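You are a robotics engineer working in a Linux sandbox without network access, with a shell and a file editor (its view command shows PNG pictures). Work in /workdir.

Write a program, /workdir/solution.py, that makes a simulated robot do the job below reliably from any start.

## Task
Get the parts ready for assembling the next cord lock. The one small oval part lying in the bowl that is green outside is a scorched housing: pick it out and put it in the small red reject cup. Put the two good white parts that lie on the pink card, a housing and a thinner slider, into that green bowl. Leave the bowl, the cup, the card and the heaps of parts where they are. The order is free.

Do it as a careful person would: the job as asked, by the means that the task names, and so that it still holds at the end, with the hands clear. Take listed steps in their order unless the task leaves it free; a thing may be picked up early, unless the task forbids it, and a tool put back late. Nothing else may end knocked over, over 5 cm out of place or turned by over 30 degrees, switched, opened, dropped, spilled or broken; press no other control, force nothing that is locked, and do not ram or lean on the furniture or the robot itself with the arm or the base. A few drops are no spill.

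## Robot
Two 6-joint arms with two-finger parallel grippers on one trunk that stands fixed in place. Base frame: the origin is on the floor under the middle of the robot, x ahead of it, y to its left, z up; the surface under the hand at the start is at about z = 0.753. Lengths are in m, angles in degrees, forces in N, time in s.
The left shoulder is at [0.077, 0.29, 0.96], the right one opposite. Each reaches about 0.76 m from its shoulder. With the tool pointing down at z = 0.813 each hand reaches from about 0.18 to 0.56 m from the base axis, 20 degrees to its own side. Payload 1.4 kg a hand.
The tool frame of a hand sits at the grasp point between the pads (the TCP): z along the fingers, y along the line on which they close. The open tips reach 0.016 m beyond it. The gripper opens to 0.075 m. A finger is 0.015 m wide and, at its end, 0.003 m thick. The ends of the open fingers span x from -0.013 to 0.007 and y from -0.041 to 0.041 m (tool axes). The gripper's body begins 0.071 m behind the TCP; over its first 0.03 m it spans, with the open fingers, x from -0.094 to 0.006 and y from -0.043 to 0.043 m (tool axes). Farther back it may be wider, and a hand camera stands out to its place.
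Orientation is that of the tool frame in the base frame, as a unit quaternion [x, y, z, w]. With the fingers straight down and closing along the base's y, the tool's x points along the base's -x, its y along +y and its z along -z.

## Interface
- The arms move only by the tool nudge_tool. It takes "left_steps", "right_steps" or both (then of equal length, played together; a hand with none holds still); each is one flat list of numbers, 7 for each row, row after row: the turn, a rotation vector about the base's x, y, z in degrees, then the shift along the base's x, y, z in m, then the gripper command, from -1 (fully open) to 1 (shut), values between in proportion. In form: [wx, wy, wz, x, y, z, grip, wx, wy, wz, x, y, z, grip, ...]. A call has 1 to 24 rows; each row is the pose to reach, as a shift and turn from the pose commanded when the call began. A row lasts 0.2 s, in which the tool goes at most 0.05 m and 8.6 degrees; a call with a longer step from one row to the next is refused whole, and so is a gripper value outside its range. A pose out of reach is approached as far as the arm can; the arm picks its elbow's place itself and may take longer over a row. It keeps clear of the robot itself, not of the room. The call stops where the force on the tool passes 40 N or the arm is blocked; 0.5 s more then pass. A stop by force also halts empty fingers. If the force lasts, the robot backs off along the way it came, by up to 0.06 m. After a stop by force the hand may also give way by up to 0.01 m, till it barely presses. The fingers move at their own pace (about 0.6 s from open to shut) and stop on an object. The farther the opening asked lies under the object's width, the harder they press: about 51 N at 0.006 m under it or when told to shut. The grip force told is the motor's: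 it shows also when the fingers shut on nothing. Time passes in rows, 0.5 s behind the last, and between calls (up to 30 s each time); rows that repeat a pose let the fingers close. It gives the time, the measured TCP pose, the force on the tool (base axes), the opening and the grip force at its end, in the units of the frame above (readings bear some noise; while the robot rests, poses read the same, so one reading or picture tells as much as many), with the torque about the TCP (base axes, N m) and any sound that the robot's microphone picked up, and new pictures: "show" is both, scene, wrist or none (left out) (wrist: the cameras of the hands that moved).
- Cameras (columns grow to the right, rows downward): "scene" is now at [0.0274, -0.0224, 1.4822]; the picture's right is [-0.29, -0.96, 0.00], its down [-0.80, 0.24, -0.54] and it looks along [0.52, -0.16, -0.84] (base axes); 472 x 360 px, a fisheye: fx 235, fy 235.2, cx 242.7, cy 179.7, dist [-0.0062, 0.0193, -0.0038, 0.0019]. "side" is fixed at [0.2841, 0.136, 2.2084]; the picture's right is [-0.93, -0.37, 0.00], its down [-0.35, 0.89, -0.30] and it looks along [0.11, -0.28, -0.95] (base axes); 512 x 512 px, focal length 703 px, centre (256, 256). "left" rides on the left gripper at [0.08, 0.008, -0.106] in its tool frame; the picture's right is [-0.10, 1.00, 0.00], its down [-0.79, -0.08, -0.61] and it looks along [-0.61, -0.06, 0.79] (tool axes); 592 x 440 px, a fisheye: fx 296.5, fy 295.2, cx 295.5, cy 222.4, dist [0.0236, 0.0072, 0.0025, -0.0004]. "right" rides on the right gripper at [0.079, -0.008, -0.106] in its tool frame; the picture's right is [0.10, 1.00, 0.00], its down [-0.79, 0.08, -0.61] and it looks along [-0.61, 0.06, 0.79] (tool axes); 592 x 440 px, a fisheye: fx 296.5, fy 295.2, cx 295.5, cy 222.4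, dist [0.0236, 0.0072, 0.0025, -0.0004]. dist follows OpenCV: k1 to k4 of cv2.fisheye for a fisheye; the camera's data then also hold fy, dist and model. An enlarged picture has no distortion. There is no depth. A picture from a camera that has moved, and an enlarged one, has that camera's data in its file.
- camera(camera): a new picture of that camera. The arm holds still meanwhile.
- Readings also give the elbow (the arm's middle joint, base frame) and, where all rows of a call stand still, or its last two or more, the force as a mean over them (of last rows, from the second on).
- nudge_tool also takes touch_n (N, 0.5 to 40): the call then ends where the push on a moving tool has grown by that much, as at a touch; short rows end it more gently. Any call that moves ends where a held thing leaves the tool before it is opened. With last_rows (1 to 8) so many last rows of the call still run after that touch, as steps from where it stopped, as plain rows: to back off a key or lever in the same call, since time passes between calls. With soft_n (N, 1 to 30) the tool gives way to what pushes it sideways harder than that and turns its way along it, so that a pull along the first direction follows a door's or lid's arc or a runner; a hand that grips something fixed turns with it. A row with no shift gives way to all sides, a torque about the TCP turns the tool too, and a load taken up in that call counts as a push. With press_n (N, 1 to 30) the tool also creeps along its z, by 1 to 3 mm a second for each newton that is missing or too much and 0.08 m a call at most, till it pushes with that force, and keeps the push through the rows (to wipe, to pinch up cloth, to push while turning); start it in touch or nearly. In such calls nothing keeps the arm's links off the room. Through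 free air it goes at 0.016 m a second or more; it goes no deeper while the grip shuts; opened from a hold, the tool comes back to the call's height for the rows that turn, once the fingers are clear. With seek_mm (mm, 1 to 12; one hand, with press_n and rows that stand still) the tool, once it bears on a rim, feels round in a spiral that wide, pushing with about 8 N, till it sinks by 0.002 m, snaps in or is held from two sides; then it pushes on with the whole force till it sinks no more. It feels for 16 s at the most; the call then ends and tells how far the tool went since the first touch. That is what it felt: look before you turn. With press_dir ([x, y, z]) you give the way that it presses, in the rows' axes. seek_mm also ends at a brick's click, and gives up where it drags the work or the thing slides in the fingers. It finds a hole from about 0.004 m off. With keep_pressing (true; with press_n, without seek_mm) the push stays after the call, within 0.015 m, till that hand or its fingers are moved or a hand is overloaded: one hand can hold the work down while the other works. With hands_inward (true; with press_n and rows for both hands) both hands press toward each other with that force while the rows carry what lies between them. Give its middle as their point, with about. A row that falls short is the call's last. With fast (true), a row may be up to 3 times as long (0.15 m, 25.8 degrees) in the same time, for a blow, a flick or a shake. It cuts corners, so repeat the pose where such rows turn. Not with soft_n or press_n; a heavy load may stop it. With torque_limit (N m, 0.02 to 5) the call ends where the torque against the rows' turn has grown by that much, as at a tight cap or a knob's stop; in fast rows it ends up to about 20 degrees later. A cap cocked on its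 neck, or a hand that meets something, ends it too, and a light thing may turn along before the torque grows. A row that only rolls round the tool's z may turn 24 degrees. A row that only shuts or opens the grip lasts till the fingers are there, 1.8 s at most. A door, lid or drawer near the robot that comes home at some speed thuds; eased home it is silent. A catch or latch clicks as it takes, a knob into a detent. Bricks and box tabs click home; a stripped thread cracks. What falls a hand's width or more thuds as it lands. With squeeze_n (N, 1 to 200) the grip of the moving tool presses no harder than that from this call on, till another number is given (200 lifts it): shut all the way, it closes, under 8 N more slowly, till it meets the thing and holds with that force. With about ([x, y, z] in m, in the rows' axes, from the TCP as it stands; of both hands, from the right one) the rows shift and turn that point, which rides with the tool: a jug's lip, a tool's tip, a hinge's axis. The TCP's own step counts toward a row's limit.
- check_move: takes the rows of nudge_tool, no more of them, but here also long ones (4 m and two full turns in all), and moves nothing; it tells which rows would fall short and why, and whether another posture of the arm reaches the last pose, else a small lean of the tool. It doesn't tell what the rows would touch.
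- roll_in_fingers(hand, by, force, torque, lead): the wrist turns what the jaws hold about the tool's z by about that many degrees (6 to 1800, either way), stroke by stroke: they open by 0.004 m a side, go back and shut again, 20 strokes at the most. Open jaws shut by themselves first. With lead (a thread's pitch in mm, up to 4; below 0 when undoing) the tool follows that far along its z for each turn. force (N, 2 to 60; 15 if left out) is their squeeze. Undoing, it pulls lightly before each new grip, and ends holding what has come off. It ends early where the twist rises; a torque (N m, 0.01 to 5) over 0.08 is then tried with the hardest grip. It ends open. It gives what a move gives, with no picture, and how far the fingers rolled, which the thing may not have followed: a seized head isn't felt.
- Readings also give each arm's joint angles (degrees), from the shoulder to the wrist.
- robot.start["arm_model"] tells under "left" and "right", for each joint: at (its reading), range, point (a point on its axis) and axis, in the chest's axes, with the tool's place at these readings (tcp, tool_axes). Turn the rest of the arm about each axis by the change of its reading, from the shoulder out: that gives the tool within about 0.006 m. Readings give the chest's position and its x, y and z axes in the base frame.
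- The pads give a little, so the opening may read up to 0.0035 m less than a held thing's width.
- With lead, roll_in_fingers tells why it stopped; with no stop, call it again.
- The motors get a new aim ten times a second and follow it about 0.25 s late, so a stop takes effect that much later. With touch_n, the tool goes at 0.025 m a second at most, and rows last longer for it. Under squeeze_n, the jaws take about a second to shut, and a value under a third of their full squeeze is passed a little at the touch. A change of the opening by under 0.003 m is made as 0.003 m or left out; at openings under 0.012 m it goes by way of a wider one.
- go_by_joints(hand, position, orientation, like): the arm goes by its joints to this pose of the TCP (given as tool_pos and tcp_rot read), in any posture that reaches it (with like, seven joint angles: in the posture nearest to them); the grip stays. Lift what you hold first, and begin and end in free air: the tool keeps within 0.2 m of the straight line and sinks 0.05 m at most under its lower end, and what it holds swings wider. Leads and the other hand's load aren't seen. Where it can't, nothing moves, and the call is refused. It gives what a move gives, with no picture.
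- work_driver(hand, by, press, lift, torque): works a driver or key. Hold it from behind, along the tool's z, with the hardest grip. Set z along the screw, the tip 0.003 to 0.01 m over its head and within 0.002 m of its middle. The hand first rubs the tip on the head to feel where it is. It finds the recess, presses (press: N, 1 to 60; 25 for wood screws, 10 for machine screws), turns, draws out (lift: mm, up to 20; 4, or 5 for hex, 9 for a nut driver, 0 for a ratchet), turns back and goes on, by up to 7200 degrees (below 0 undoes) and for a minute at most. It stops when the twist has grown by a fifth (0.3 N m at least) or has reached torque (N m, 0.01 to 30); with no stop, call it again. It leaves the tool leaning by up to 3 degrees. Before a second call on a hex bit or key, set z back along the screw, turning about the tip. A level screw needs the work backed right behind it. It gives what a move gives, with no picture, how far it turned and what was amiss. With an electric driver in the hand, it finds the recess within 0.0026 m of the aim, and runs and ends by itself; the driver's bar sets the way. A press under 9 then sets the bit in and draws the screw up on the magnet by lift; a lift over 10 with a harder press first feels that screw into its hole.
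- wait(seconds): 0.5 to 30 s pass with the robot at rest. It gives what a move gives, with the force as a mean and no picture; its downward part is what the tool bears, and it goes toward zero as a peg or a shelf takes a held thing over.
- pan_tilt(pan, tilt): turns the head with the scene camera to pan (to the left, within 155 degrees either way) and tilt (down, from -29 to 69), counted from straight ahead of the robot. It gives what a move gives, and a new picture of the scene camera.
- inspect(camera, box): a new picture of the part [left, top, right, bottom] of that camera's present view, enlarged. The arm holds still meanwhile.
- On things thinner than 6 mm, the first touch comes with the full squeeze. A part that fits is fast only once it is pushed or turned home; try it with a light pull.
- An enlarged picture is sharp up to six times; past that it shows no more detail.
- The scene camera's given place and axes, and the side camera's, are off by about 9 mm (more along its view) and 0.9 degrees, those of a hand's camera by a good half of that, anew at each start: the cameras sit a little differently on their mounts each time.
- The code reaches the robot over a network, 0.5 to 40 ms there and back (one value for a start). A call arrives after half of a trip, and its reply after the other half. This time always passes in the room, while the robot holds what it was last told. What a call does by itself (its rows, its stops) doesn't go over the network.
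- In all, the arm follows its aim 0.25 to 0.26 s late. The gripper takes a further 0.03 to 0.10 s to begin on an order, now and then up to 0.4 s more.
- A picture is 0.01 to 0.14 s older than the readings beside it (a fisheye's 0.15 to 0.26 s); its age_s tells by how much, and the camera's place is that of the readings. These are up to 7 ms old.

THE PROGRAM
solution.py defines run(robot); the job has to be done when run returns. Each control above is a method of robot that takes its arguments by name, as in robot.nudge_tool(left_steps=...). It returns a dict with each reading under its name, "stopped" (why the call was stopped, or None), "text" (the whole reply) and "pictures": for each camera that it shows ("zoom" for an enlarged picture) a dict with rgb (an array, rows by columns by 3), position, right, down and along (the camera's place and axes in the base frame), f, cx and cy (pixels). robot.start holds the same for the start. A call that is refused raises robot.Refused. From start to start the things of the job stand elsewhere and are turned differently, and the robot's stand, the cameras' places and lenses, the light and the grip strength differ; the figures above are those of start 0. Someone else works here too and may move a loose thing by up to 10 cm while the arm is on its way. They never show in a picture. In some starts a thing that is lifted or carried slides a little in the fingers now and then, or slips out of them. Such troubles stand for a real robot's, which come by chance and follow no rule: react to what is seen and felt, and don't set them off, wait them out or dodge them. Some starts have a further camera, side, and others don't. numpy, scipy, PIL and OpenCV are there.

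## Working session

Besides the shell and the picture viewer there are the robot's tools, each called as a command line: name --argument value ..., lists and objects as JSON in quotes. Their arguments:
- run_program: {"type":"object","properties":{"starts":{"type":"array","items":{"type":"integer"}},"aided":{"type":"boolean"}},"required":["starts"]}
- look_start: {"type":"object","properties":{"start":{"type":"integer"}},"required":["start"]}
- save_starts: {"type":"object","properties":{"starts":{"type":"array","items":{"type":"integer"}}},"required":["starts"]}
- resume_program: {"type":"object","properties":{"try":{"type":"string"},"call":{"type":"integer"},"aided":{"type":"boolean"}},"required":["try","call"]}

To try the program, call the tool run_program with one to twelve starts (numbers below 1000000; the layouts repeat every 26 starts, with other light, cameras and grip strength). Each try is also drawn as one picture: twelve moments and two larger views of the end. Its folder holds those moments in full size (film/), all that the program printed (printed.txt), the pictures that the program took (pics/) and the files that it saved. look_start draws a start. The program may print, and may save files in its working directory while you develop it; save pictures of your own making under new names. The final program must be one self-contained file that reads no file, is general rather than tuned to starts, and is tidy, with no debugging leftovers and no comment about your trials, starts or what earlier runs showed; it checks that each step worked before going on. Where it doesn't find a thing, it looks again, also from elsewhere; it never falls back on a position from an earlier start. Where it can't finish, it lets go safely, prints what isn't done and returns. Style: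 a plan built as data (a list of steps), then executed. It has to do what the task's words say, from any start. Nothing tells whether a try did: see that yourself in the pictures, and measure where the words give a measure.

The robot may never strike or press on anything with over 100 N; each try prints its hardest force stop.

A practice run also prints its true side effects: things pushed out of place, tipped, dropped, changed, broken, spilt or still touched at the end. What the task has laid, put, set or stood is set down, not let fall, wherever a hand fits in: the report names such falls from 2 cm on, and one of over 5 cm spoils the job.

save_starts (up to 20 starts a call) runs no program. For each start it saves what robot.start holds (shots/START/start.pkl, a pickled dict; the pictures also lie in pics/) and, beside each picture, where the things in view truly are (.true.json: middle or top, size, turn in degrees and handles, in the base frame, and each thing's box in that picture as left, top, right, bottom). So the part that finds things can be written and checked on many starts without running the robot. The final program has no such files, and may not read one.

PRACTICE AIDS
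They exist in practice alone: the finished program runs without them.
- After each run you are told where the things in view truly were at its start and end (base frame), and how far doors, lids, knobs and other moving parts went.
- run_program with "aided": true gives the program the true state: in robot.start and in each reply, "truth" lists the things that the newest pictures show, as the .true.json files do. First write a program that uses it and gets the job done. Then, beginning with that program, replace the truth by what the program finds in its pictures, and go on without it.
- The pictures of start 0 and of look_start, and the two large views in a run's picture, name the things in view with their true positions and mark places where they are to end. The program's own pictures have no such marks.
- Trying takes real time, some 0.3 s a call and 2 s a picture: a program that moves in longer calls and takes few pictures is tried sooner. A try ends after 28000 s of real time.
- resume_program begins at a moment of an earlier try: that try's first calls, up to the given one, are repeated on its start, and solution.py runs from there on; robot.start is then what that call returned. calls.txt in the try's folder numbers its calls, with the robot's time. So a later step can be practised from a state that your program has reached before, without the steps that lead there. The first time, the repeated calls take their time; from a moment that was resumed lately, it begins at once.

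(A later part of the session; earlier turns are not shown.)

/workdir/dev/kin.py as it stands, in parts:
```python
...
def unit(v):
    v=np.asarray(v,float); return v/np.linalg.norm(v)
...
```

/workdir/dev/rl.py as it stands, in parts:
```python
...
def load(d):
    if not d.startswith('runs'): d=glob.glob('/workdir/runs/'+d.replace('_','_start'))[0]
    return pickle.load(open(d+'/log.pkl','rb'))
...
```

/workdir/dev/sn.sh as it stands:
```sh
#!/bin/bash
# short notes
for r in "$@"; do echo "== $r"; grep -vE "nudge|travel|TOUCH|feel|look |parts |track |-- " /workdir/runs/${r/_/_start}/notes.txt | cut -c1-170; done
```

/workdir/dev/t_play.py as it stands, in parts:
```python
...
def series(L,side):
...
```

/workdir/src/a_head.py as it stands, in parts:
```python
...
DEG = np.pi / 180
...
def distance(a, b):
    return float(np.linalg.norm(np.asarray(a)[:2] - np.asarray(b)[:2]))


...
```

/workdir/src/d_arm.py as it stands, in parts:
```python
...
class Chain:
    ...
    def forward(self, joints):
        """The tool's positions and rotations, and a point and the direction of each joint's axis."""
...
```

run_program --starts '[19,37,1,8,14,22,24,45]' --aided true

```text
start 19: the program ran to its end; ended at 880 s after 755 calls; force stops 0; side effects: housing is still touched; picture: runs/031_start19/film.png
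truly, at the start (base frame, m): scorched cord lock housing middle [0.339, -0.269, 0.761], turned 45.0 degrees; reject cup middle [0.202, -0.214, 0.768], turned -8.0 degrees; cord lock housing middle [0.332, -0.417, 0.754], turned 45.0 degrees; weighing bowl middle [0.339, -0.269, 0.775], turned 45.0 degrees; cord lock slider middle [0.305, -0.446, 0.753], turned 45.0 degrees; cord lock housing middle [0.111, -0.978, 0.768], turned -35.0 degrees; cord lock housing middle [0.098, -0.955, 0.766], turned 163.0 degrees; cord lock housing middle [0.1, -0.942, 0.76], turned -147.0 degrees; cord lock housing middle [0.136, -0.953, 0.763], turned 123.0 degrees; cord lock housing middle [0.12, -0.953, 0.769], turned 78.0 degrees; cord lock housing middle [0.138, -0.97, 0.767], turned 129.0 degrees; cord lock housing middle [0.115, -0.934, 0.765], turned 94.0 degrees; cord lock housing middle [0.074, -0.932, 0.759], turned -77.0 degrees; cord lock housing middle [0.074, -0.96, 0.766], turned -104.0 degrees; cord lock housing middle [0.14, -0.94, 0.77], turned -22.0 degrees; cord lock housing middle [0.13, -0.918, 0.76], turned -39.0 degrees
truly, at the end (base frame, m): scorched cord lock housing middle [0.202, -0.227, 0.765], turned 41.0 degrees; reject cup middle [0.203, -0.214, 0.768], turned -8.0 degrees; cord lock housing middle [0.249, -0.415, 1.001], turned 76.0 degrees; weighing bowl middle [0.34, -0.269, 0.775], turned 45.0 degrees; cord lock slider middle [0.332, -0.268, 0.76], turned 96.0 degrees; cord lock housing middle [0.111, -0.978, 0.768], turned -35.0 degrees; cord lock housing middle [0.098, -0.955, 0.766], turned 163.0 degrees; cord lock housing middle [0.1, -0.942, 0.76], turned -147.0 degrees; cord lock housing middle [0.136, -0.953, 0.763], turned 123.0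 degrees; cord lock housing middle [0.12, -0.953, 0.769], turned 78.0 degrees; cord lock housing middle [0.138, -0.97, 0.767], turned 129.0 degrees; cord lock housing middle [0.115, -0.934, 0.765], turned 94.0 degrees; cord lock housing middle [0.074, -0.932, 0.759], turned -77.0 degrees; cord lock housing middle [0.074, -0.96, 0.766], turned -104.0 degrees; cord lock housing middle [0.14, -0.94, 0.77], turned -22.0 degrees; cord lock housing middle [0.153, -0.911, 0.757], turned 176.0 degrees
Looking again: the right arm doesn't get to its place.
Looking again: the fingers don't have the good housing by its sides.
Looking again: the fingers don't have the good housing by its sides.
Looking again: the fingers don't have the good housing by its sides.
Looking again: the fingers don't have the good housing by its sides.
Looking again: the fingers don't have the good housing by its sides.
Looking again: the fingers don't have the slider by its sides.
Looking again: the fingers don't have the slider by its sides.
Looking again: the fingers don't have the slider by its sides.
Looking again: the fingers don't have the slider by its sides.
Looking again: the fingers don't have the good housing by its sides.
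Looking again: the fingers don't have the good housing by its sides.
Looking again: the fingers don't have the good housing by its sides.
Looking again: the fingers don't have the good housing by its sides.
Looking again: the fingers don't have the good housing by its sides.
Not done: put the good housing in the green bowl (the good housing can't be seen); see that the good housing is still in the bowl (the good housing can't be seen)
robot s 880, calls 581, real s 1617

start 37: the program ran to its end; ended at 633 s after 557 calls; force stops 0; side effects: none; picture: runs/031_start37/film.png
truly, at the start (base frame, m): scorched cord lock housing middle [0.53, 0.15, 0.761], turned 90.0 degrees; reject cup middle [0.442, -0.133, 0.768], turned 137.0 degrees; cord lock housing middle [0.63, 0.04, 0.754], turned 90.0 degrees; weighing bowl middle [0.53, 0.15, 0.775], turned 90.0 degrees; cord lock slider middle [0.631, 0.0, 0.753], turned 90.0 degrees; cord lock housing middle [0.87, -0.513, 0.768], turned 10.0 degrees; cord lock housing middle [0.845, -0.506, 0.766], turned -152.0 degrees; cord lock housing middle [0.87, -0.477, 0.763], turned 168.0 degrees; cord lock housing middle [0.858, -0.472, 0.757], turned -7.0 degrees; cord lock housing middle [0.859, -0.488, 0.769], turned 123.0 degrees; cord lock housing middle [0.883, -0.488, 0.767], turned 174.0 degrees; cord lock housing middle [0.842, -0.479, 0.765], turned 139.0 degrees; cord lock housing middle [0.812, -0.506, 0.759], turned -32.0 degrees; cord lock housing middle [0.831, -0.526, 0.766], turned -59.0 degrees; cord lock housing middle [0.864, -0.465, 0.77], turned 23.0 degrees; cord lock housing middle [0.852, -0.436, 0.757], turned -139.0 degrees
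truly, at the end (base frame, m): scorched cord lock housing middle [0.446, -0.15, 0.761], turned -72.0 degrees; reject cup middle [0.444, -0.135, 0.768], turned 138.0 degrees; cord lock housing middle [0.55, 0.145, 0.761], turned 72.0 degrees; weighing bowl middle [0.532, 0.151, 0.775], turned 91.0 degrees; cord lock slider middle [0.531, 0.152, 0.76], turned 72.0 degrees; cord lock housing middle [0.87, -0.513, 0.768], turned 10.0 degrees; cord lock housing middle [0.845, -0.506, 0.766], turned -152.0 degrees; cord lock housing middle [0.87, -0.477, 0.763], turned 168.0 degrees; cord lock housing middle [0.858, -0.472, 0.757], turned -7.0 degrees; cord lock housing middle [0.859, -0.488, 0.769], turned 123.0 degrees; cord lock housing middle [0.883, -0.488, 0.767], turned 174.0 degrees; cord lock housing middle [0.842, -0.479, 0.765], turned 139.0 degrees; cord lock housing middle [0.812, -0.506, 0.759], turned -32.0 degrees; cord lock housing middle [0.831, -0.526, 0.766], turned -59.0 degrees; cord lock housing middle [0.864, -0.465, 0.77], turned 23.0 degrees; cord lock housing middle [0.852, -0.436, 0.757], turned -139.0 degrees
Looking again: the fingers don't have the good housing by its sides.
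Looking again: the fingers don't have the good housing by its sides.
Looking again: the fingers don't have the slider by its sides.
Looking again: the fingers don't have the slider by its sides.
Looking again: the fingers don't have the slider by its sides.
Looking again: the fingers don't have the slider by its sides.
Looking again: the fingers don't have the slider by its middle.
Done.
robot s 633, calls 475, real s 1049

start 1: the program ran to its end; ended at 366 s after 449 calls; force stops 0; side effects: none; picture: runs/031_start1/film.png
truly, at the start (base frame, m): scorched cord lock housing middle [0.43, 0.1, 0.761], turned 90.0 degrees; reject cup middle [0.397, -0.163, 0.768], turned -167.0 degrees; cord lock housing middle [0.53, -0.01, 0.754], turned 90.0 degrees; weighing bowl middle [0.43, 0.1, 0.775], turned 90.0 degrees; cord lock slider middle [0.531, -0.05, 0.753], turned 90.0 degrees; cord lock housing middle [0.77, -0.563, 0.768], turned 10.0 degrees; cord lock housing middle [0.745, -0.556, 0.766], turned -152.0 degrees; cord lock housing middle [0.737, -0.545, 0.76], turned -102.0 degrees; cord lock housing middle [0.77, -0.527, 0.763], turned 168.0 degrees; cord lock housing middle [0.759, -0.538, 0.769], turned 123.0 degrees; cord lock housing middle [0.783, -0.538, 0.767], turned 174.0 degrees; cord lock housing middle [0.742, -0.529, 0.765], turned 139.0 degrees; cord lock housing middle [0.712, -0.556, 0.759], turned -32.0 degrees; cord lock housing middle [0.731, -0.576, 0.766], turned -59.0 degrees; cord lock housing middle [0.764, -0.515, 0.77], turned 23.0 degrees; cord lock housing middle [0.752, -0.486, 0.757], turned -139.0 degrees
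truly, at the end (base frame, m): scorched cord lock housing middle [0.39, -0.179, 0.761], turned 68.0 degrees; reject cup middle [0.399, -0.165, 0.768], turned -166.0 degrees; cord lock housing middle [0.449, 0.11, 0.761], turned 57.0 degrees; weighing bowl middle [0.433, 0.101, 0.775], turned 90.0 degrees; cord lock slider middle [0.431, 0.103, 0.763], turned 138.0 degrees; cord lock housing middle [0.77, -0.563, 0.768], turned 10.0 degrees; cord lock housing middle [0.745, -0.556, 0.766], turned -152.0 degrees; cord lock housing middle [0.737, -0.545, 0.76], turned -102.0 degrees; cord lock housing middle [0.77, -0.527, 0.763], turned 168.0 degrees; cord lock housing middle [0.759, -0.538, 0.769], turned 123.0 degrees; cord lock housing middle [0.783, -0.538, 0.767], turned 174.0 degrees; cord lock housing middle [0.742, -0.529, 0.765], turned 139.0 degrees; cord lock housing middle [0.712, -0.556, 0.759], turned -32.0 degrees; cord lock housing middle [0.731, -0.576, 0.766], turned -59.0 degrees; cord lock housing middle [0.764, -0.515, 0.77], turned 23.0 degrees; cord lock housing middle [0.752, -0.486, 0.757], turned -139.0 degrees
Looking again: the right arm stopped: stopped in row 2 (right hand): the held thing left the tool; the commanded pose is now the measured one.
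Done.
robot s 366, calls 265, real s 702

start 8: the program ran to its end; ended at 243 s after 284 calls; force stops 0; side effects: none; picture: runs/031_start8/film.png
truly, at the start (base frame, m): scorched cord lock housing middle [0.43, 0.0, 0.761], turned 90.0 degrees; reject cup middle [0.467, -0.279, 0.768], turned 28.0 degrees; cord lock housing middle [0.53, -0.11, 0.754], turned 90.0 degrees; weighing bowl middle [0.43, 0.0, 0.775], turned 90.0 degrees; cord lock slider middle [0.531, -0.15, 0.753], turned 90.0 degrees; cord lock housing middle [0.77, -0.663, 0.768], turned 10.0 degrees; cord lock housing middle [0.745, -0.656, 0.766], turned -152.0 degrees; cord lock housing middle [0.759, -0.638, 0.769], turned 123.0 degrees; cord lock housing middle [0.783, -0.638, 0.767], turned 174.0 degrees; cord lock housing middle [0.742, -0.629, 0.765], turned 139.0 degrees; cord lock housing middle [0.712, -0.656, 0.759], turned -32.0 degrees; cord lock housing middle [0.764, -0.615, 0.77], turned 23.0 degrees; cord lock housing middle [0.752, -0.586, 0.757], turned -139.0 degrees; cord lock housing middle [0.742, -0.607, 0.76], turned 6.0 degrees; cord lock housing middle [0.725, -0.664, 0.768], turned 114.0 degrees; cord lock housing middle [0.759, -0.582, 0.763], turned -93.0 degrees
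truly, at the end (base frame, m): scorched cord lock housing middle [0.451, -0.276, 0.761], turned -13.0 degrees; reject cup middle [0.467, -0.279, 0.768], turned 28.0 degrees; cord lock housing middle [0.426, 0.007, 0.761], turned 34.0 degrees; weighing bowl middle [0.432, 0.0, 0.775], turned 90.0 degrees; cord lock slider middle [0.431, -0.008, 0.76], turned -156.0 degrees; cord lock housing middle [0.77, -0.663, 0.768], turned 10.0 degrees; cord lock housing middle [0.745, -0.656, 0.766], turned -152.0 degrees; cord lock housing middle [0.759, -0.638, 0.769], turned 123.0 degrees; cord lock housing middle [0.783, -0.638, 0.767], turned 174.0 degrees; cord lock housing middle [0.742, -0.629, 0.765], turned 139.0 degrees; cord lock housing middle [0.712, -0.656, 0.759], turned -32.0 degrees; cord lock housing middle [0.764, -0.615, 0.77], turned 23.0 degrees; cord lock housing middle [0.752, -0.586, 0.757], turned -139.0 degrees; cord lock housing middle [0.742, -0.607, 0.76], turned 6.0 degrees; cord lock housing middle [0.725, -0.664, 0.768], turned 114.0 degrees; cord lock housing middle [0.759, -0.582, 0.763], turned -93.0 degrees
Done.
robot s 243, calls 169, real s 522

start 14: the program ran to its end; ended at 263 s after 295 calls; force stops 0; side effects: none; picture: runs/031_start14/film.png
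truly, at the start (base frame, m): scorched cord lock housing middle [0.43, 0.0, 0.761], turned 90.0 degrees; reject cup middle [0.362, -0.23, 0.768], turned 9.0 degrees; cord lock housing middle [0.53, -0.11, 0.754], turned 90.0 degrees; weighing bowl middle [0.43, 0.0, 0.775], turned 90.0 degrees; cord lock slider middle [0.531, -0.15, 0.753], turned 90.0 degrees; cord lock housing middle [0.77, -0.663, 0.768], turned 10.0 degrees; cord lock housing middle [0.744, -0.656, 0.766], turned -152.0 degrees; cord lock housing middle [0.736, -0.645, 0.76], turned -102.0 degrees; cord lock housing middle [0.77, -0.627, 0.763], turned 168.0 degrees; cord lock housing middle [0.759, -0.639, 0.769], turned 123.0 degrees; cord lock housing middle [0.783, -0.638, 0.767], turned 174.0 degrees; cord lock housing middle [0.742, -0.629, 0.765], turned 139.0 degrees; cord lock housing middle [0.712, -0.657, 0.759], turned -32.0 degrees; cord lock housing middle [0.731, -0.677, 0.766], turned -59.0 degrees; cord lock housing middle [0.764, -0.615, 0.77], turned 23.0 degrees; cord lock housing middle [0.752, -0.586, 0.757], turned -139.0 degrees
truly, at the end (base frame, m): scorched cord lock housing middle [0.35, -0.224, 0.761], turned -37.0 degrees; reject cup middle [0.362, -0.23, 0.768], turned 9.0 degrees; cord lock housing middle [0.428, 0.013, 0.761], turned -150.0 degrees; weighing bowl middle [0.431, 0.0, 0.775], turned 91.0 degrees; cord lock slider middle [0.428, -0.006, 0.76], turned -156.0 degrees; cord lock housing middle [0.77, -0.663, 0.768], turned 10.0 degrees; cord lock housing middle [0.744, -0.656, 0.766], turned -152.0 degrees; cord lock housing middle [0.736, -0.645, 0.76], turned -102.0 degrees; cord lock housing middle [0.77, -0.627, 0.763], turned 168.0 degrees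; cord lock housing middle [0.759, -0.639, 0.769], turned 123.0 degrees; cord lock housing middle [0.783, -0.638, 0.767], turned 174.0 degrees; cord lock housing middle [0.742, -0.629, 0.765], turned 139.0 degrees; cord lock housing middle [0.712, -0.657, 0.759], turned -32.0 degrees; cord lock housing middle [0.731, -0.677, 0.766], turned -59.0 degrees; cord lock housing middle [0.764, -0.615, 0.77], turned 23.0 degrees; cord lock housing middle [0.752, -0.586, 0.757], turned -139.0 degrees
Done.
robot s 263, calls 181, real s 542

start 22: the program ran to its end; ended at 238 s after 379 calls; force stops 0; side effects: none; picture: runs/031_start22/film.png
truly, at the start (base frame, m): scorched cord lock housing middle [0.38, 0.1, 0.761], turned 90.0 degrees; reject cup middle [0.395, -0.189, 0.768], turned 9.0 degrees; cord lock housing middle [0.48, -0.01, 0.754], turned 90.0 degrees; weighing bowl middle [0.38, 0.1, 0.775], turned 90.0 degrees; cord lock slider middle [0.481, -0.05, 0.753], turned 90.0 degrees; cord lock housing middle [0.72, -0.563, 0.768], turned 10.0 degrees; cord lock housing middle [0.695, -0.556, 0.766], turned -152.0 degrees; cord lock housing middle [0.72, -0.527, 0.763], turned 168.0 degrees; cord lock housing middle [0.709, -0.538, 0.769], turned 123.0 degrees; cord lock housing middle [0.733, -0.538, 0.767], turned 174.0 degrees; cord lock housing middle [0.692, -0.529, 0.765], turned 139.0 degrees; cord lock housing middle [0.662, -0.556, 0.759], turned -32.0 degrees; cord lock housing middle [0.681, -0.576, 0.766], turned -59.0 degrees; cord lock housing middle [0.714, -0.515, 0.77], turned 23.0 degrees; cord lock housing middle [0.702, -0.486, 0.757], turned -139.0 degrees; cord lock housing middle [0.692, -0.507, 0.76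], turned 6.0 degrees
truly, at the end (base frame, m): scorched cord lock housing middle [0.381, -0.186, 0.761], turned -25.0 degrees; reject cup middle [0.395, -0.191, 0.768], turned 10.0 degrees; cord lock housing middle [0.39, 0.103, 0.761], turned 52.0 degrees; weighing bowl middle [0.38, 0.1, 0.775], turned 90.0 degrees; cord lock slider middle [0.37, 0.098, 0.76], turned 114.0 degrees; cord lock housing middle [0.72, -0.563, 0.768], turned 10.0 degrees; cord lock housing middle [0.695, -0.556, 0.766], turned -152.0 degrees; cord lock housing middle [0.72, -0.527, 0.763], turned 168.0 degrees; cord lock housing middle [0.709, -0.538, 0.769], turned 123.0 degrees; cord lock housing middle [0.733, -0.538, 0.767], turned 174.0 degrees; cord lock housing middle [0.692, -0.529, 0.765], turned 139.0 degrees; cord lock housing middle [0.662, -0.556, 0.759], turned -32.0 degrees; cord lock housing middle [0.714, -0.515, 0.77], turned 23.0 degrees; cord lock housing middle [0.702, -0.486, 0.757], turned -139.0 degrees; cord lock housing middle [0.692, -0.507, 0.76], turned 6.0 degrees; cord lock housing middle [0.675, -0.564, 0.768], turned 114.0 degrees
Done.
robot s 238, calls 163, real s 512

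start 24: the program ran to its end; ended at 213 s after 262 calls; force stops 0; side effects: none; picture: runs/031_start24/film.png
truly, at the start (base frame, m): scorched cord lock housing middle [0.43, 0.05, 0.761], turned 90.0 degrees; reject cup middle [0.377, -0.082, 0.768], turned 22.0 degrees; cord lock housing middle [0.53, -0.06, 0.754], turned 90.0 degrees; weighing bowl middle [0.43, 0.05, 0.775], turned 90.0 degrees; cord lock slider middle [0.531, -0.1, 0.753], turned 90.0 degrees; cord lock housing middle [0.77, -0.613, 0.768], turned 10.0 degrees; cord lock housing middle [0.744, -0.606, 0.766], turned -152.0 degrees; cord lock housing middle [0.77, -0.577, 0.763], turned 168.0 degrees; cord lock housing middle [0.759, -0.589, 0.769], turned 123.0 degrees; cord lock housing middle [0.783, -0.588, 0.767], turned 174.0 degrees; cord lock housing middle [0.742, -0.579, 0.765], turned 139.0 degrees; cord lock housing middle [0.712, -0.607, 0.759], turned -32.0 degrees; cord lock housing middle [0.731, -0.627, 0.766], turned -59.0 degrees; cord lock housing middle [0.764, -0.565, 0.77], turned 23.0 degrees; cord lock housing middle [0.752, -0.536, 0.757], turned -139.0 degrees; cord lock housing middle [0.741, -0.557, 0.76], turned 6.0 degrees
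truly, at the end (base frame, m): scorched cord lock housing middle [0.361, -0.08, 0.761], turned -17.0 degrees; reject cup middle [0.377, -0.082, 0.768], turned 22.0 degrees; cord lock housing middle [0.437, 0.047, 0.761], turned 43.0 degrees; weighing bowl middle [0.43, 0.05, 0.775], turned 90.0 degrees; cord lock slider middle [0.421, 0.053, 0.76], turned 59.0 degrees; cord lock housing middle [0.77, -0.613, 0.768], turned 10.0 degrees; cord lock housing middle [0.744, -0.606, 0.766], turned -152.0 degrees; cord lock housing middle [0.77, -0.577, 0.763], turned 168.0 degrees; cord lock housing middle [0.759, -0.589, 0.769], turned 123.0 degrees; cord lock housing middle [0.783, -0.588, 0.767], turned 174.0 degrees; cord lock housing middle [0.742, -0.579, 0.765], turned 139.0 degrees; cord lock housing middle [0.712, -0.607, 0.759], turned -32.0 degrees; cord lock housing middle [0.731, -0.627, 0.766], turned -59.0 degrees; cord lock housing middle [0.764, -0.565, 0.77], turned 23.0 degrees; cord lock housing middle [0.752, -0.536, 0.757], turned -139.0 degrees; cord lock housing middle [0.741, -0.557, 0.76], turned 6.0 degrees
Done.
robot s 213, calls 144, real s 459

start 45: the program ran to its end; ended at 271 s after 263 calls; force stops 0; side effects: none; picture: runs/031_start45/film.png
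truly, at the start (base frame, m): scorched cord lock housing middle [0.339, -0.269, 0.761], turned 45.0 degrees; reject cup middle [0.202, -0.214, 0.768], turned -8.0 degrees; cord lock housing middle [0.332, -0.417, 0.754], turned 45.0 degrees; weighing bowl middle [0.339, -0.269, 0.775], turned 45.0 degrees; cord lock slider middle [0.305, -0.446, 0.753], turned 45.0 degrees; cord lock housing middle [0.111, -0.978, 0.768], turned -35.0 degrees; cord lock housing middle [0.098, -0.955, 0.766], turned 163.0 degrees; cord lock housing middle [0.1, -0.942, 0.76], turned -147.0 degrees; cord lock housing middle [0.136, -0.953, 0.763], turned 123.0 degrees; cord lock housing middle [0.12, -0.953, 0.769], turned 78.0 degrees; cord lock housing middle [0.138, -0.97, 0.767], turned 129.0 degrees; cord lock housing middle [0.115, -0.934, 0.765], turned 94.0 degrees; cord lock housing middle [0.074, -0.932, 0.759], turned -77.0 degrees; cord lock housing middle [0.074, -0.96, 0.766], turned -104.0 degrees; cord lock housing middle [0.14, -0.94, 0.77], turned -22.0 degrees; cord lock housing middle [0.13, -0.918, 0.76], turned -39.0 degrees
truly, at the end (base frame, m): scorched cord lock housing middle [0.205, -0.226, 0.765], turned 59.0 degrees; reject cup middle [0.202, -0.214, 0.768], turned -8.0 degrees; cord lock housing middle [0.342, -0.259, 0.761], turned -171.0 degrees; weighing bowl middle [0.34, -0.27, 0.775], turned 45.0 degrees; cord lock slider middle [0.334, -0.277, 0.76], turned 161.0 degrees; cord lock housing middle [0.111, -0.978, 0.768], turned -35.0 degrees; cord lock housing middle [0.098, -0.955, 0.766], turned 163.0 degrees; cord lock housing middle [0.1, -0.942, 0.76], turned -147.0 degrees; cord lock housing middle [0.136, -0.953, 0.763], turned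 123.0 degrees; cord lock housing middle [0.12, -0.953, 0.769], turned 78.0 degrees; cord lock housing middle [0.138, -0.97, 0.767], turned 129.0 degrees; cord lock housing middle [0.115, -0.934, 0.765], turned 94.0 degrees; cord lock housing middle [0.074, -0.932, 0.759], turned -77.0 degrees; cord lock housing middle [0.074, -0.96, 0.766], turned -104.0 degrees; cord lock housing middle [0.14, -0.94, 0.77], turned -22.0 degrees; cord lock housing middle [0.13, -0.918, 0.76], turned -39.0 degrees
Looking again: the fingers don't have the good housing by its sides.
Looking again: the fingers don't have the good housing by its sides.
Done.
robot s 271, calls 184, real s 552
```

```bash
cd /workdir && sed -i 's/|-- "/|-- |check "/' dev/sn.sh; dev/sn.sh 031_19 | grep -v "!! pinch" | cut -c1-110 | awk '!/GRASP/ || prev!~/GRASP/ {print} {prev=$0}' | head -60; for r in 37 45; do grep -hE "SHUT" runs/031_start$r/notes.txt | awk '{printf "%s:%s/%s ", $1,$4,$5}'; echo; done
```

```text
== 031_19
  9  10.1 GRASP right yaw 46 lean 0 op 30 off [0. 0.] cost 0.0
 12  16.6 calibrate right True [-0.4  1.   8.8]
 16  20.2 GRASP right yaw 46 lean 0 op 30 off [0. 0.] cost 0.0
 28  34.9 STRADDLE [-0.5 -0.3]
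 29  38.7 SHUT 16.6 6.6
 38  54.7 RELEASE right yaw 49 lean -5 op 25 off [ -9.8 -11.4] cost 12.5
 38  54.7 SHORT  row 1 (row 1: the arm would meet the robot's body; short by 0.007 m and 0.0 degrees)
right joints a
 39  55.4 SHORT  row 1 (row 1: the arm would meet the robot's body; short by 0.007 m and 0.0 degrees)
right joints a
 40  56.1 SHORT  row 1 (row 1: the arm would meet the robot's body; short by 0.007 m and 0.0 degrees)
right joints a
 41  56.8 SHORT  row 1 (row 1: the arm would meet the robot's body; short by 0.007 m and 0.0 degrees)
right joints a
 42  57.5 SHORT  row 1 (row 1: the arm would meet the robot's body; short by 0.006 m and 0.0 degrees)
right joints a
 43  58.3 SHORT  row 1 (row 1: the arm would meet the robot's body; short by 0.007 m and 0.0 degrees)
right joints a
 44  59.0 !! set_down the right arm doesn't get to its place
 51  69.8 RELEASE right yaw 49 lean 0 op 25 off [ -0.8 -12.5] cost 13.6
 67  89.3 GRASP right yaw 45 lean 0 op 37 off [0. 0.] cost 0.0
 84 111.5 STRADDLE [-0.8  0.5]
 85 117.6 SHUT 18.5 2.7
 91 125.0 GRASP right yaw -128 lean 0 op 37 off [0. 0.] cost 0.2
109 151.2 STRADDLE [-1.2  1.1]
110 157.3 SHUT 19.0 2.9
116 164.7 GRASP right yaw -134 lean 0 op 37 off [0. 0.] cost 1.5
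131 182.7 STRADDLE [1.  0.5]
132 188.8 SHUT 18.5 2.6
138 196.6 GRASP right yaw 45 lean 0 op 37 off [0. 0.] cost 1.5
156 223.2 STRADDLE [-1.9 -0.2]
157 229.4 SHUT 19.0 5.2
163 237.3 GRASP right yaw -45 lean 0 op 39 off [0. 0.] cost 1.5
179 258.5 STRADDLE [-0.6  0.3]
180 264.6 SHUT 26.2 2.3
233 354.1 !! locate the good housing can't be seen
238 367.9 GRASP right yaw -44 lean 0 op 36 off [0. 0.] cost 0.0
270 407.8 STRADDLE [1.4 0.4]
271 413.9 SHUT 24.5 5.6
277 421.8 GRASP right yaw -45 lean 0 op 36 off [0. 0.] cost 3.0
294 441.4 STRADDLE [-0.9  0.3]
295 447.6 SHUT 24.2 3.3
301 454.8 GRASP right yaw -48 lean 0 op 36 off [0. 0.] cost 4.5
317 473.1 STRADDLE [0.7 0.3]
318 479.4 SHUT 24.0 1.7
324 487.3 GRASP right yaw -49 lean 0 op 36 off [0. 0.] cost 6.0
339 504.6 STRADDLE [-0.4 -0.7]
340 510.8 SHUT 25.2 2.1
346 517.5 GRASP right yaw -49 lean 0 op 36 off [0. 0.] cost 7.5
361 535.4 STRADDLE [-1.9  0.3]
362 537.6 SHUT 22.1 5.9
373 555.4 RELEASE right yaw 7 lean 0 op 31 off [-7.4 -0.9] cost 0.1
388 573.9 GRASP right yaw 50 lean 0 op 37 off [0. 0.] cost 0.0
419 615.0 STRADDLE [0.4 0.5]
420 621.1 SHUT 19.2 3.5
426 629.0 GRASP right yaw -124 lean 0 op 37 off [0. 0.] cost 0.2
444 656.4 STRADDLE [-1.4 -0.1]
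445 662.4 SHUT 19.0 3.7
451 670.3 GRASP right yaw -129 lean 0 op 37 off [0. 0.] cost 1.5
38:16.8/3.5 120:23.8/4.8 144:24.4/6.2 168:25.1/5.7 213:0.0/5.8 253:21.1/5.7 308:0.0/33.6 349:21.1/5.7 389:21.5/6.4 446:21.8/5.4 
30:16.5/6.7 69:18.3/2.9 94:18.3/1.8 116:16.2/6.6 157:22.2/6.1 
```

```bash
cd /workdir && awk '($1>=77 && $1<=87) || ($1>=355 && $1<=363)' runs/031_start19/notes.txt | cut -c1-130 | sed 's/tw \[[^]]*\]//'; echo;  awk '($1>=114 && $1<=121) || ($1>=208 && $1<=213) || ($1>=249 && $1<=253)|| ($1>=304 && $1<=308)' runs/031_start37/notes.txt | cut -c1-130 | sed 's/tw \[[^]]*\]//'; dev/sn.sh 031_1 | tail -22 | cut -c1-100
```

```text
 77 104.2    nudge [ 1.3 -0.4 -6. ] got [ 2.2 -0.3 -6.4]  tip z 8.2 F [-0.4  0.2  1.1] op 36.7
 78 105.5    nudge [-0.9 -0.1 -6. ] got [-0.7  0.4 -5.9]  tip z 2.3 F [ 0.2 -1.   2.8] op 36.7
 79 106.8    nudge [-0. -0. -6.] got [ 0.  -0.3 -0.5]  tip z 1.8 F [-1.1  0.2  6.8] op 36.7
 80 108.1    nudge [-0. -0. -6.] got [-0.1 -0.3 -0.7]  tip z 1.0 F [-4.2  2.1 11.6] op 36.5
 81 109.4    nudge [0. 0. 5.] got [0.  0.2 0.4]  tip z 1.4 F [-2.8  0.9  8.4] op 36.7
 81 109.4 TOUCH miss [-0.1 -0.1  1.8] [0.3 0.  0.2]
 81 109.4 feel [-1.7  1.2 10.8]
 82 109.4 track good hou@[ 331.9 -421.4] 45 - 1.96 from heel [5.3 0.2]
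 83 111.5    nudge [0. 0. 0.] got [ 0.9 -0.8  0.1]  tip z 3.4 F [-2.6  1.5  7. ] op 18.5
 84 111.5 track good hou@[ 332.4 -422. ] 46 - 1.76 from heel [5.2 0.6]
 84 111.5 STRADDLE [-0.8  0.5]
 85 117.6    nudge [0. 0. 0.] got [0. 0. 0.]  tip z 3.4 F [-1.2  1.4  6.6] op 18.5
 85 117.6 SHUT 18.5 2.7
 85 117.6 !! pinch the fingers don't have the good housing by its sides
 85 117.6 -- recover
 87 121.4    nudge [0. 0. 0.] got [0.2 0.  1.1]  tip z 4.5 F [-0.1 -0.5  1. ] op 30.5
355 529.7    nudge [ 1.5 -1.4 -6. ] got [ 2.2 -2.8 -5.1]  tip z 3.9 F [0.2 1.1 2.9] op 35.3
356 531.0    nudge [-0.  0. -6.] got [-0.1 -0.1 -0.9]  tip z 3.0 F [-2.3  1.5  6.3] op 35.3
357 532.4    nudge [-0.  0. -6.] got [ 0.  -0.1 -0.5]  tip z 2.5 F [-2.3  1.7 10. ] op 35.0
358 533.7    nudge [0. 0. 5.] got [0.  0.1 0.3]  tip z 2.8 F [-1.6  1.6  7.2] op 35.0
358 533.7 TOUCH miss [-0.6  1.5  0.4] [-0.   0.1  0.1]
358 533.7 feel [-2.2  1.2 11.5]
359 533.7 track slider@[ 312.3 -455.6] 41 - 1.93 from heel [ 4.4 -0.1]
360 535.4    nudge [0. 0. 0.] got [ 0.2 -0.1  0.1]  tip z 3.4 F [-0.5  0.9  7.4] op 23.5
361 535.4 track slider@[ 312.5 -455.2] 41 - 1.80 from heel [4.1 0.2]
361 535.4 STRADDLE [-1.9  0.3]
362 537.6    nudge [0. 0. 0.] got [0.3 0.1 0. ]  tip z 3.4 F [ 2.3 -0.6  6.9] op 22.1
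362 537.6 SHUT 22.1 5.9
363 537.6 track slider@[ 313.1 -455.1] 41 - 1.67 from heel [4.2 0.4]

114 168.8    nudge [ 0.  0. -6.] got [ 0.  -0.3 -0.2]  tip z 3.7 F [-4.8  3.1  4.4] op 38.9
115 170.1    nudge [ 0.  0. -6.] got [ 0.7  0.6 -0.5]  tip z 3.2 F [-10.    4.9   6.6] op 38.6
116 171.4    nudge [0. 0. 5.] got [-0.2 -0.2  0.2]  tip z 3.4 F [-4.1  1.6  6.1] op 38.6
116 171.4 TOUCH miss [-0.4  0.5 -0.2] [-0.3 -0.3  0.1]
116 171.4 feel [6.7 4.8 2.9]
117 171.4 track good hou@[636.4  40.7] 91 - 1.76 from heel [ 2.6 -0.9]
118 173.7    nudge [0. 0. 0.] got [ 2.9 -2.2  0. ]  tip z 3.5 F [-0.3  0.2  4.1] op 25.7
119 173.7 track good hou@[636.   39.2] 90 - 1.43 from heel [-1.1 -0.5]
119 173.7 STRADDLE [-0.8 -0.5]
120 175.7    nudge [0. 0. 0.] got [1.1 0.7 0. ]  tip z 3.5 F [-7.   3.1  3.7] op 23.8
120 175.7 SHUT 23.8 4.8
120 175.7 !! pinch the fingers don't have the good housing by its sides
120 175.7 -- recover
208 291.4    nudge [-0.  0. -6.] got [ 0.1 -0.1 -0.3]  tip z 1.7 F [-9.7  5.7  5.8] op 34.0
209 292.7    nudge [0. 0. 5.] got [-0.1  0.1  0.3]  tip z 2.0 F [-3.   1.   5.2] op 34.0
209 292.7 TOUCH miss [-0.5  0.2  1.3] [-0.1  0.2  0.1]
209 292.7 feel [5.5 4.6 4.6]
210 292.7 track slider@[635.3   1.7] 89 - 1.48 from heel [2.1 0.6]
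211 294.2    nudge [0. 0. 0.] got [ 2.2 -1.5  0.7]  tip z 4.1 F [-2.8  0.9  3.7] op 23.8
212 294.2 track slider@[636.2  -0.4] 84 - 1.27 from heel [ 0.6 -0. ]
212 294.2 STRADDLE [ 1.1 -0.1]
213 296.7    nudge [0. 0. 0.] got [ 1.4  0.4 -0.8]  tip z 3.3 F [-7.6  5.   3.3] op 0.0
213 296.7 SHUT 0.0 5.8
213 296.7 !! pinch the fingers don't have the slider by its sides
213 296.7 -- recover
249 344.1    nudge [0. 0. 5.] got [0.  0.2 0.3]  tip z 3.5 F [-0.2  0.3  4.7] op 36.0
249 344.1 TOUCH miss [-1.9  1.3 -0.2] [ 0.3  0.7 -0. ]
249 344.1 feel [5.1 4.6 5.1]
250 344.1 track slider@[631.7   6.8] 87 - 1.47 from heel [-0.1  1.9]
251 345.8    nudge [0. 0. 0.] got [ 0.2  1.5 -0.1]  tip z 3.3 F [-7.7  4.1  4.3] op 23.4
252 345.8 track slider@[630.    6.4] 88 - 1.39 from heel [-2.  -0.2]
252 345.8 STRADDLE [-1.5 -0.1]
253 347.9    nudge [0. 0. 0.] got [ 2.1 -2.6  0.1]  tip z 3.4 F [ 0.4 -0.3  1.3] op 21.1
253 347.9 SHUT 21.1 5.7
253 347.9 !! pinch the fingers don't have the slider by its sides
253 347.9 -- recover
304 412.9    nudge [0. 0. 5.] got [ 0.3 -0.1  0.2]  tip z 3.4 F [-7.7  3.6  2.4] op 35.0
304 412.9 TOUCH miss [-3.2  1.8 -0.1] [ 0.3  0.3 -0.1]
304 412.9 feel [4.9 4.5 5.5]
305 412.9 track slider@[634.    4.6] 87 - 1.44 from heel [1.1 1.7]
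306 415.0    nudge [0. 0. 0.] got [ 1.3  0.5 -0.2]  tip z 3.2 F [-5.1  2.   2.5] op 22.8
307 415.0 track slider@[633.4   2.9] 87 - 1.23 from heel [-0.6 -0.7]
307 415.0 STRADDLE [-0.  -0.7]
308 417.4    nudge [0. 0. 0.] got [1.  0.  0.2]  tip z 3.4 F [-0.1  0.3  2. ] op 0.0
308 417.4 SHUT 0.0 33.6
308 417.4 !! pinch the fingers don't have the slider by its sides
308 417.4 -- recover
171 240.3 GRASP right yaw -6 lean 15 op 36 off [0. 0.] cost 0.8
199 274.8 STRADDLE [-0.4  0.7]
200 276.7 !! play the right arm stopped: stopped in row 2 (right hand): the held thing left the tool
205 282.4 GRASP right yaw 9 lean 20 op 36 off [0. 0.] cost 2.5
209 287.5 GRASP right yaw 9 lean 15 op 36 off [0. 0.] cost 2.3
223 304.6 STRADDLE [-1.1  0.1]
224 306.6 SHUT 22.0 6.6
240 333.9 RELEASE right yaw 34 lean 20 op 31 off [-9.3 -6.3] cost 0.2
257 353.6 SHORT  row 20 (row 20: joint 4 at its end (1 is at the shoulder); short by 0.028 m and 2.0
right 
258 360.8 SHORT  row 2 (row 2: joint 4 at its end (1 is at the shoulder); short by 0.012 m and 1.0 d
right jo
259 361.7 SHORT  row 1 (row 1: joint 4 at its end (1 is at the shoulder); short by 0.006 m and 1.0 d
right jo
260 362.4 SHORT  row 2 (row 2: joint 4 at its end (1 is at the shoulder); short by 0.01 m and 1.0 de
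right joi
261 363.4 SHORT  row 1 (row 1: joint 4 at its end (1 is at the shoulder); short by 0.008 m and 1.0 d
right jo
262 364.1 SHORT  row 1 (row 1: joint 4 at its end (1 is at the shoulder); short by 0.007 m and 1.0 d
right jo
263 364.8 SHORT  row 1 (row 1: joint 4 at its end (1 is at the shoulder); short by 0.007 m and 1.0 d
right jo
```

```bash
cd /workdir && cat > dev/t_stiff.py <<'E'
import sys; sys.path.insert(0,'dev')
from t_play import *
for run in '031_22:right 031_24:right 029_25:right 027_11:right'.split():
    L=load(run.split(':')[0]); side=run.split(':')[1]; I,Cq,Mq,P,F,ch=series(L,side)
    pos,rot,pts,axes=ch.forward(Mq*DEG); Jv=np.cross(axes,pos[:,None]-pts)
    tau=-(np.einsum('njk,nk->nj',Jv,F[:,:3])+np.einsum('njk,nk->nj',axes,F[:,3:]))
    E=(Cq-Mq)*DEG; ok=(Mq[:,2]>25)&(P[:,2]<0.79)
    print(run,ok.sum(),[('%.0f r%.2f'%(np.polyfit(E[ok,j],tau[ok,j],1)[0],np.corrcoef(E[ok,j],tau[ok,j])[0,1])) for j in range(5)])
    op=np.array([L[i][2][side+'_opening'] for i in I]); out=[]
    for k in range(1,len(I)):
        if P[k,2]<0.78 and op[k]<op[k-1]-0.0005:
            rad=unit(P[k,:2]-ch.points[0,:2]); out.append('r%.2f %+.1f(%.0f,%.0f)'%(distance(P[k],ch.points[0]),(P[k]-P[k-1])[:2]@rad*1000,F[k-1,:2]@rad,F[k-1,2]))
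    print('   ',*out)
E
python dev/t_stiff.py
```

```text
031_22:right 56 ['39 r0.37', '49 r0.57', '33 r0.27', '4 r0.06', '4 r0.19']
    r0.51 -0.3(2,5) r0.51 +0.1(3,4) r0.50 +0.7(-0,5) r0.50 -0.1(-0,5) r0.50 +0.4(-6,4)
031_24:right 46 ['58 r0.31', '78 r0.63', '20 r0.14', '-8 r-0.12', '6 r0.23']
    r0.51 -1.2(-2,5) r0.51 +1.8(-2,5) r0.53 +1.3(6,5) r0.53 +0.3(-5,3) r0.51 +0.5(-5,5) r0.52 +2.2(5,5)
029_25:right 57 ['61 r0.43', '52 r0.49', '38 r0.29', '-8 r-0.12', '5 r0.29']
    r0.58 +0.1(-1,5) r0.58 +1.1(0,5) r0.58 -0.1(-2,3) r0.58 +0.4(-5,3) r0.56 -0.0(-1,6) r0.56 +0.2(-1,5) r0.56 +0.6(1,4) r0.56 +0.8(2,5)
027_11:right 30 ['107 r0.54', '34 r0.76', '33 r0.26', '16 r0.27', '-7 r-0.15']
    r0.64 +3.5(-7,6) r0.65 +3.9(-9,7)
```

```bash
cd /workdir && awk '($1>=171 && $1<=204)' runs/031_start1/notes.txt | grep -vE "nudge .* -6\. ?\]|look|feel" | cut -c1-130 | sed 's/tw \[[^]]*\]//'; cat dev/t_pic.py; python dev/t_pic.py 031_1 197 199 204
```

```text
171 240.3 parts [534.7 -38.1] 0.05 | slider@[540.6 -32.4] 84 - 2.03
171 240.3 GRASP right yaw -6 lean 15 op 36 off [0. 0.] cost 0.8
172 243.1    nudge [6.3 6.8 2.6] got [9.5 6.4 4.4]  tip z 81.7 F [-4.5 -3.5  0.1] op 35.3
172 243.1   travel right [540.4 -32.4 847.3] miss [-3.2  0.4 -1.8] [28.8 64.6  0.  33.8 62.7 97.4 33.9]
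173 244.8    nudge [ -3.2   0.4 -58.5] got [ -4.2   1.2 -56.7]  tip z 25.1 F [-6.5 -4.6  1.3] op 35.3
174 244.8 track slider@[537.9 -31.6] 84 - 1.94 from heel [ 1.2 -0.2]
180 253.1    nudge [0. 0. 5.] got [-0.1  0.   0.4]  tip z 5.0 F [4.4 2.1 4.3] op 35.3
180 253.1 TOUCH miss [-0.4 -1.2 -1.7] [0.1 0.5 0.1]
181 253.1 track slider@[535.2 -31.9] 84 - 1.79 from heel [-1.1 -1.9]
182 254.7    nudge [0. 0. 0.] got [1.9 1.4 0.1]  tip z 3.3 F [ 1.4 -0.1  2.4] op 23.6
183 254.7 track slider@[536.1 -27.7] 86 - 1.79 from heel [-2.6  0.7]
184 256.3    nudge [0. 0. 0.] got [0.4 1.9 0.4]  tip z 3.6 F [-0.5  0.4  2.2] op 35.7
185 257.8    nudge [ 0.   0.  25.7] got [-7.2 -4.2  7.2]  tip z 10.9 F [-1.5 -1.7 -1.2] op 35.7
186 259.2    nudge [ 0.   0.  18.4] got [-1.9 -1.  11.6]  tip z 22.4 F [-0.5 -0.9 -2. ] op 35.7
196 272.8    nudge [0. 0. 5.] got [0.1 0.  0.5]  tip z 2.7 F [0.5 0.7 6. ] op 35.7
196 272.8 TOUCH miss [-0.   0.8  0.6] [0.2 0.1 0.2]
197 272.8 track slider@[534.3 -28.5] 86 - 1.84 from heel [3.5 2.9]
198 274.8    nudge [0. 0. 0.] got [ 1.7  2.6 -0.2]  tip z 3.1 F [-4.8 -3.5  3. ] op 22.8
199 274.8 track slider@[534.6 -27.9] 90 - 1.62 from heel [2.3 0.6]
199 274.8 STRADDLE [-0.4  0.7]
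200 276.7 !! play the right arm stopped: stopped in row 2 (right hand): the held thing left the tool; the commanded pose is now th
200 276.7 -- recover
202 280.1    nudge [0. 0. 0.] got [0.1 0.1 1.7]  tip z 6.8 F [-1.6 -0.7  0.2] op 30.0
203 282.4    nudge [ 0.   0.  79.2] got [-1.1 -0.4 68.5]  tip z 75.3 F [-0.1  0.3 -1. ] op 30.0
203 282.4 -- locate
import sys; sys.path.insert(0,'dev')
from rl import *
L=load(sys.argv[1]); idx=[int(a) for a in sys.argv[2:]]; out=[]; lab=[]
for i in idx:
    im=img(L,i,False)[0]; h,w=im.shape[:2]; im=cv2.resize(im[h//4:-h//4,w//6:-w//6],(520,390),interpolation=cv2.INTER_CUBIC)
    im=(255*(im/im.max())**0.6).astype(np.uint8)
    t=[t for t in L[i][2].get('truth',[]) if 'slider' in t['name']][:1]
    out.append(im); lab.append(f"{i} {t and (t[0]['centre'],t[0]['yaw'],t[0]['tilt'])}")
mont(out,'dev/m1.png',3,1.0,lab)
```

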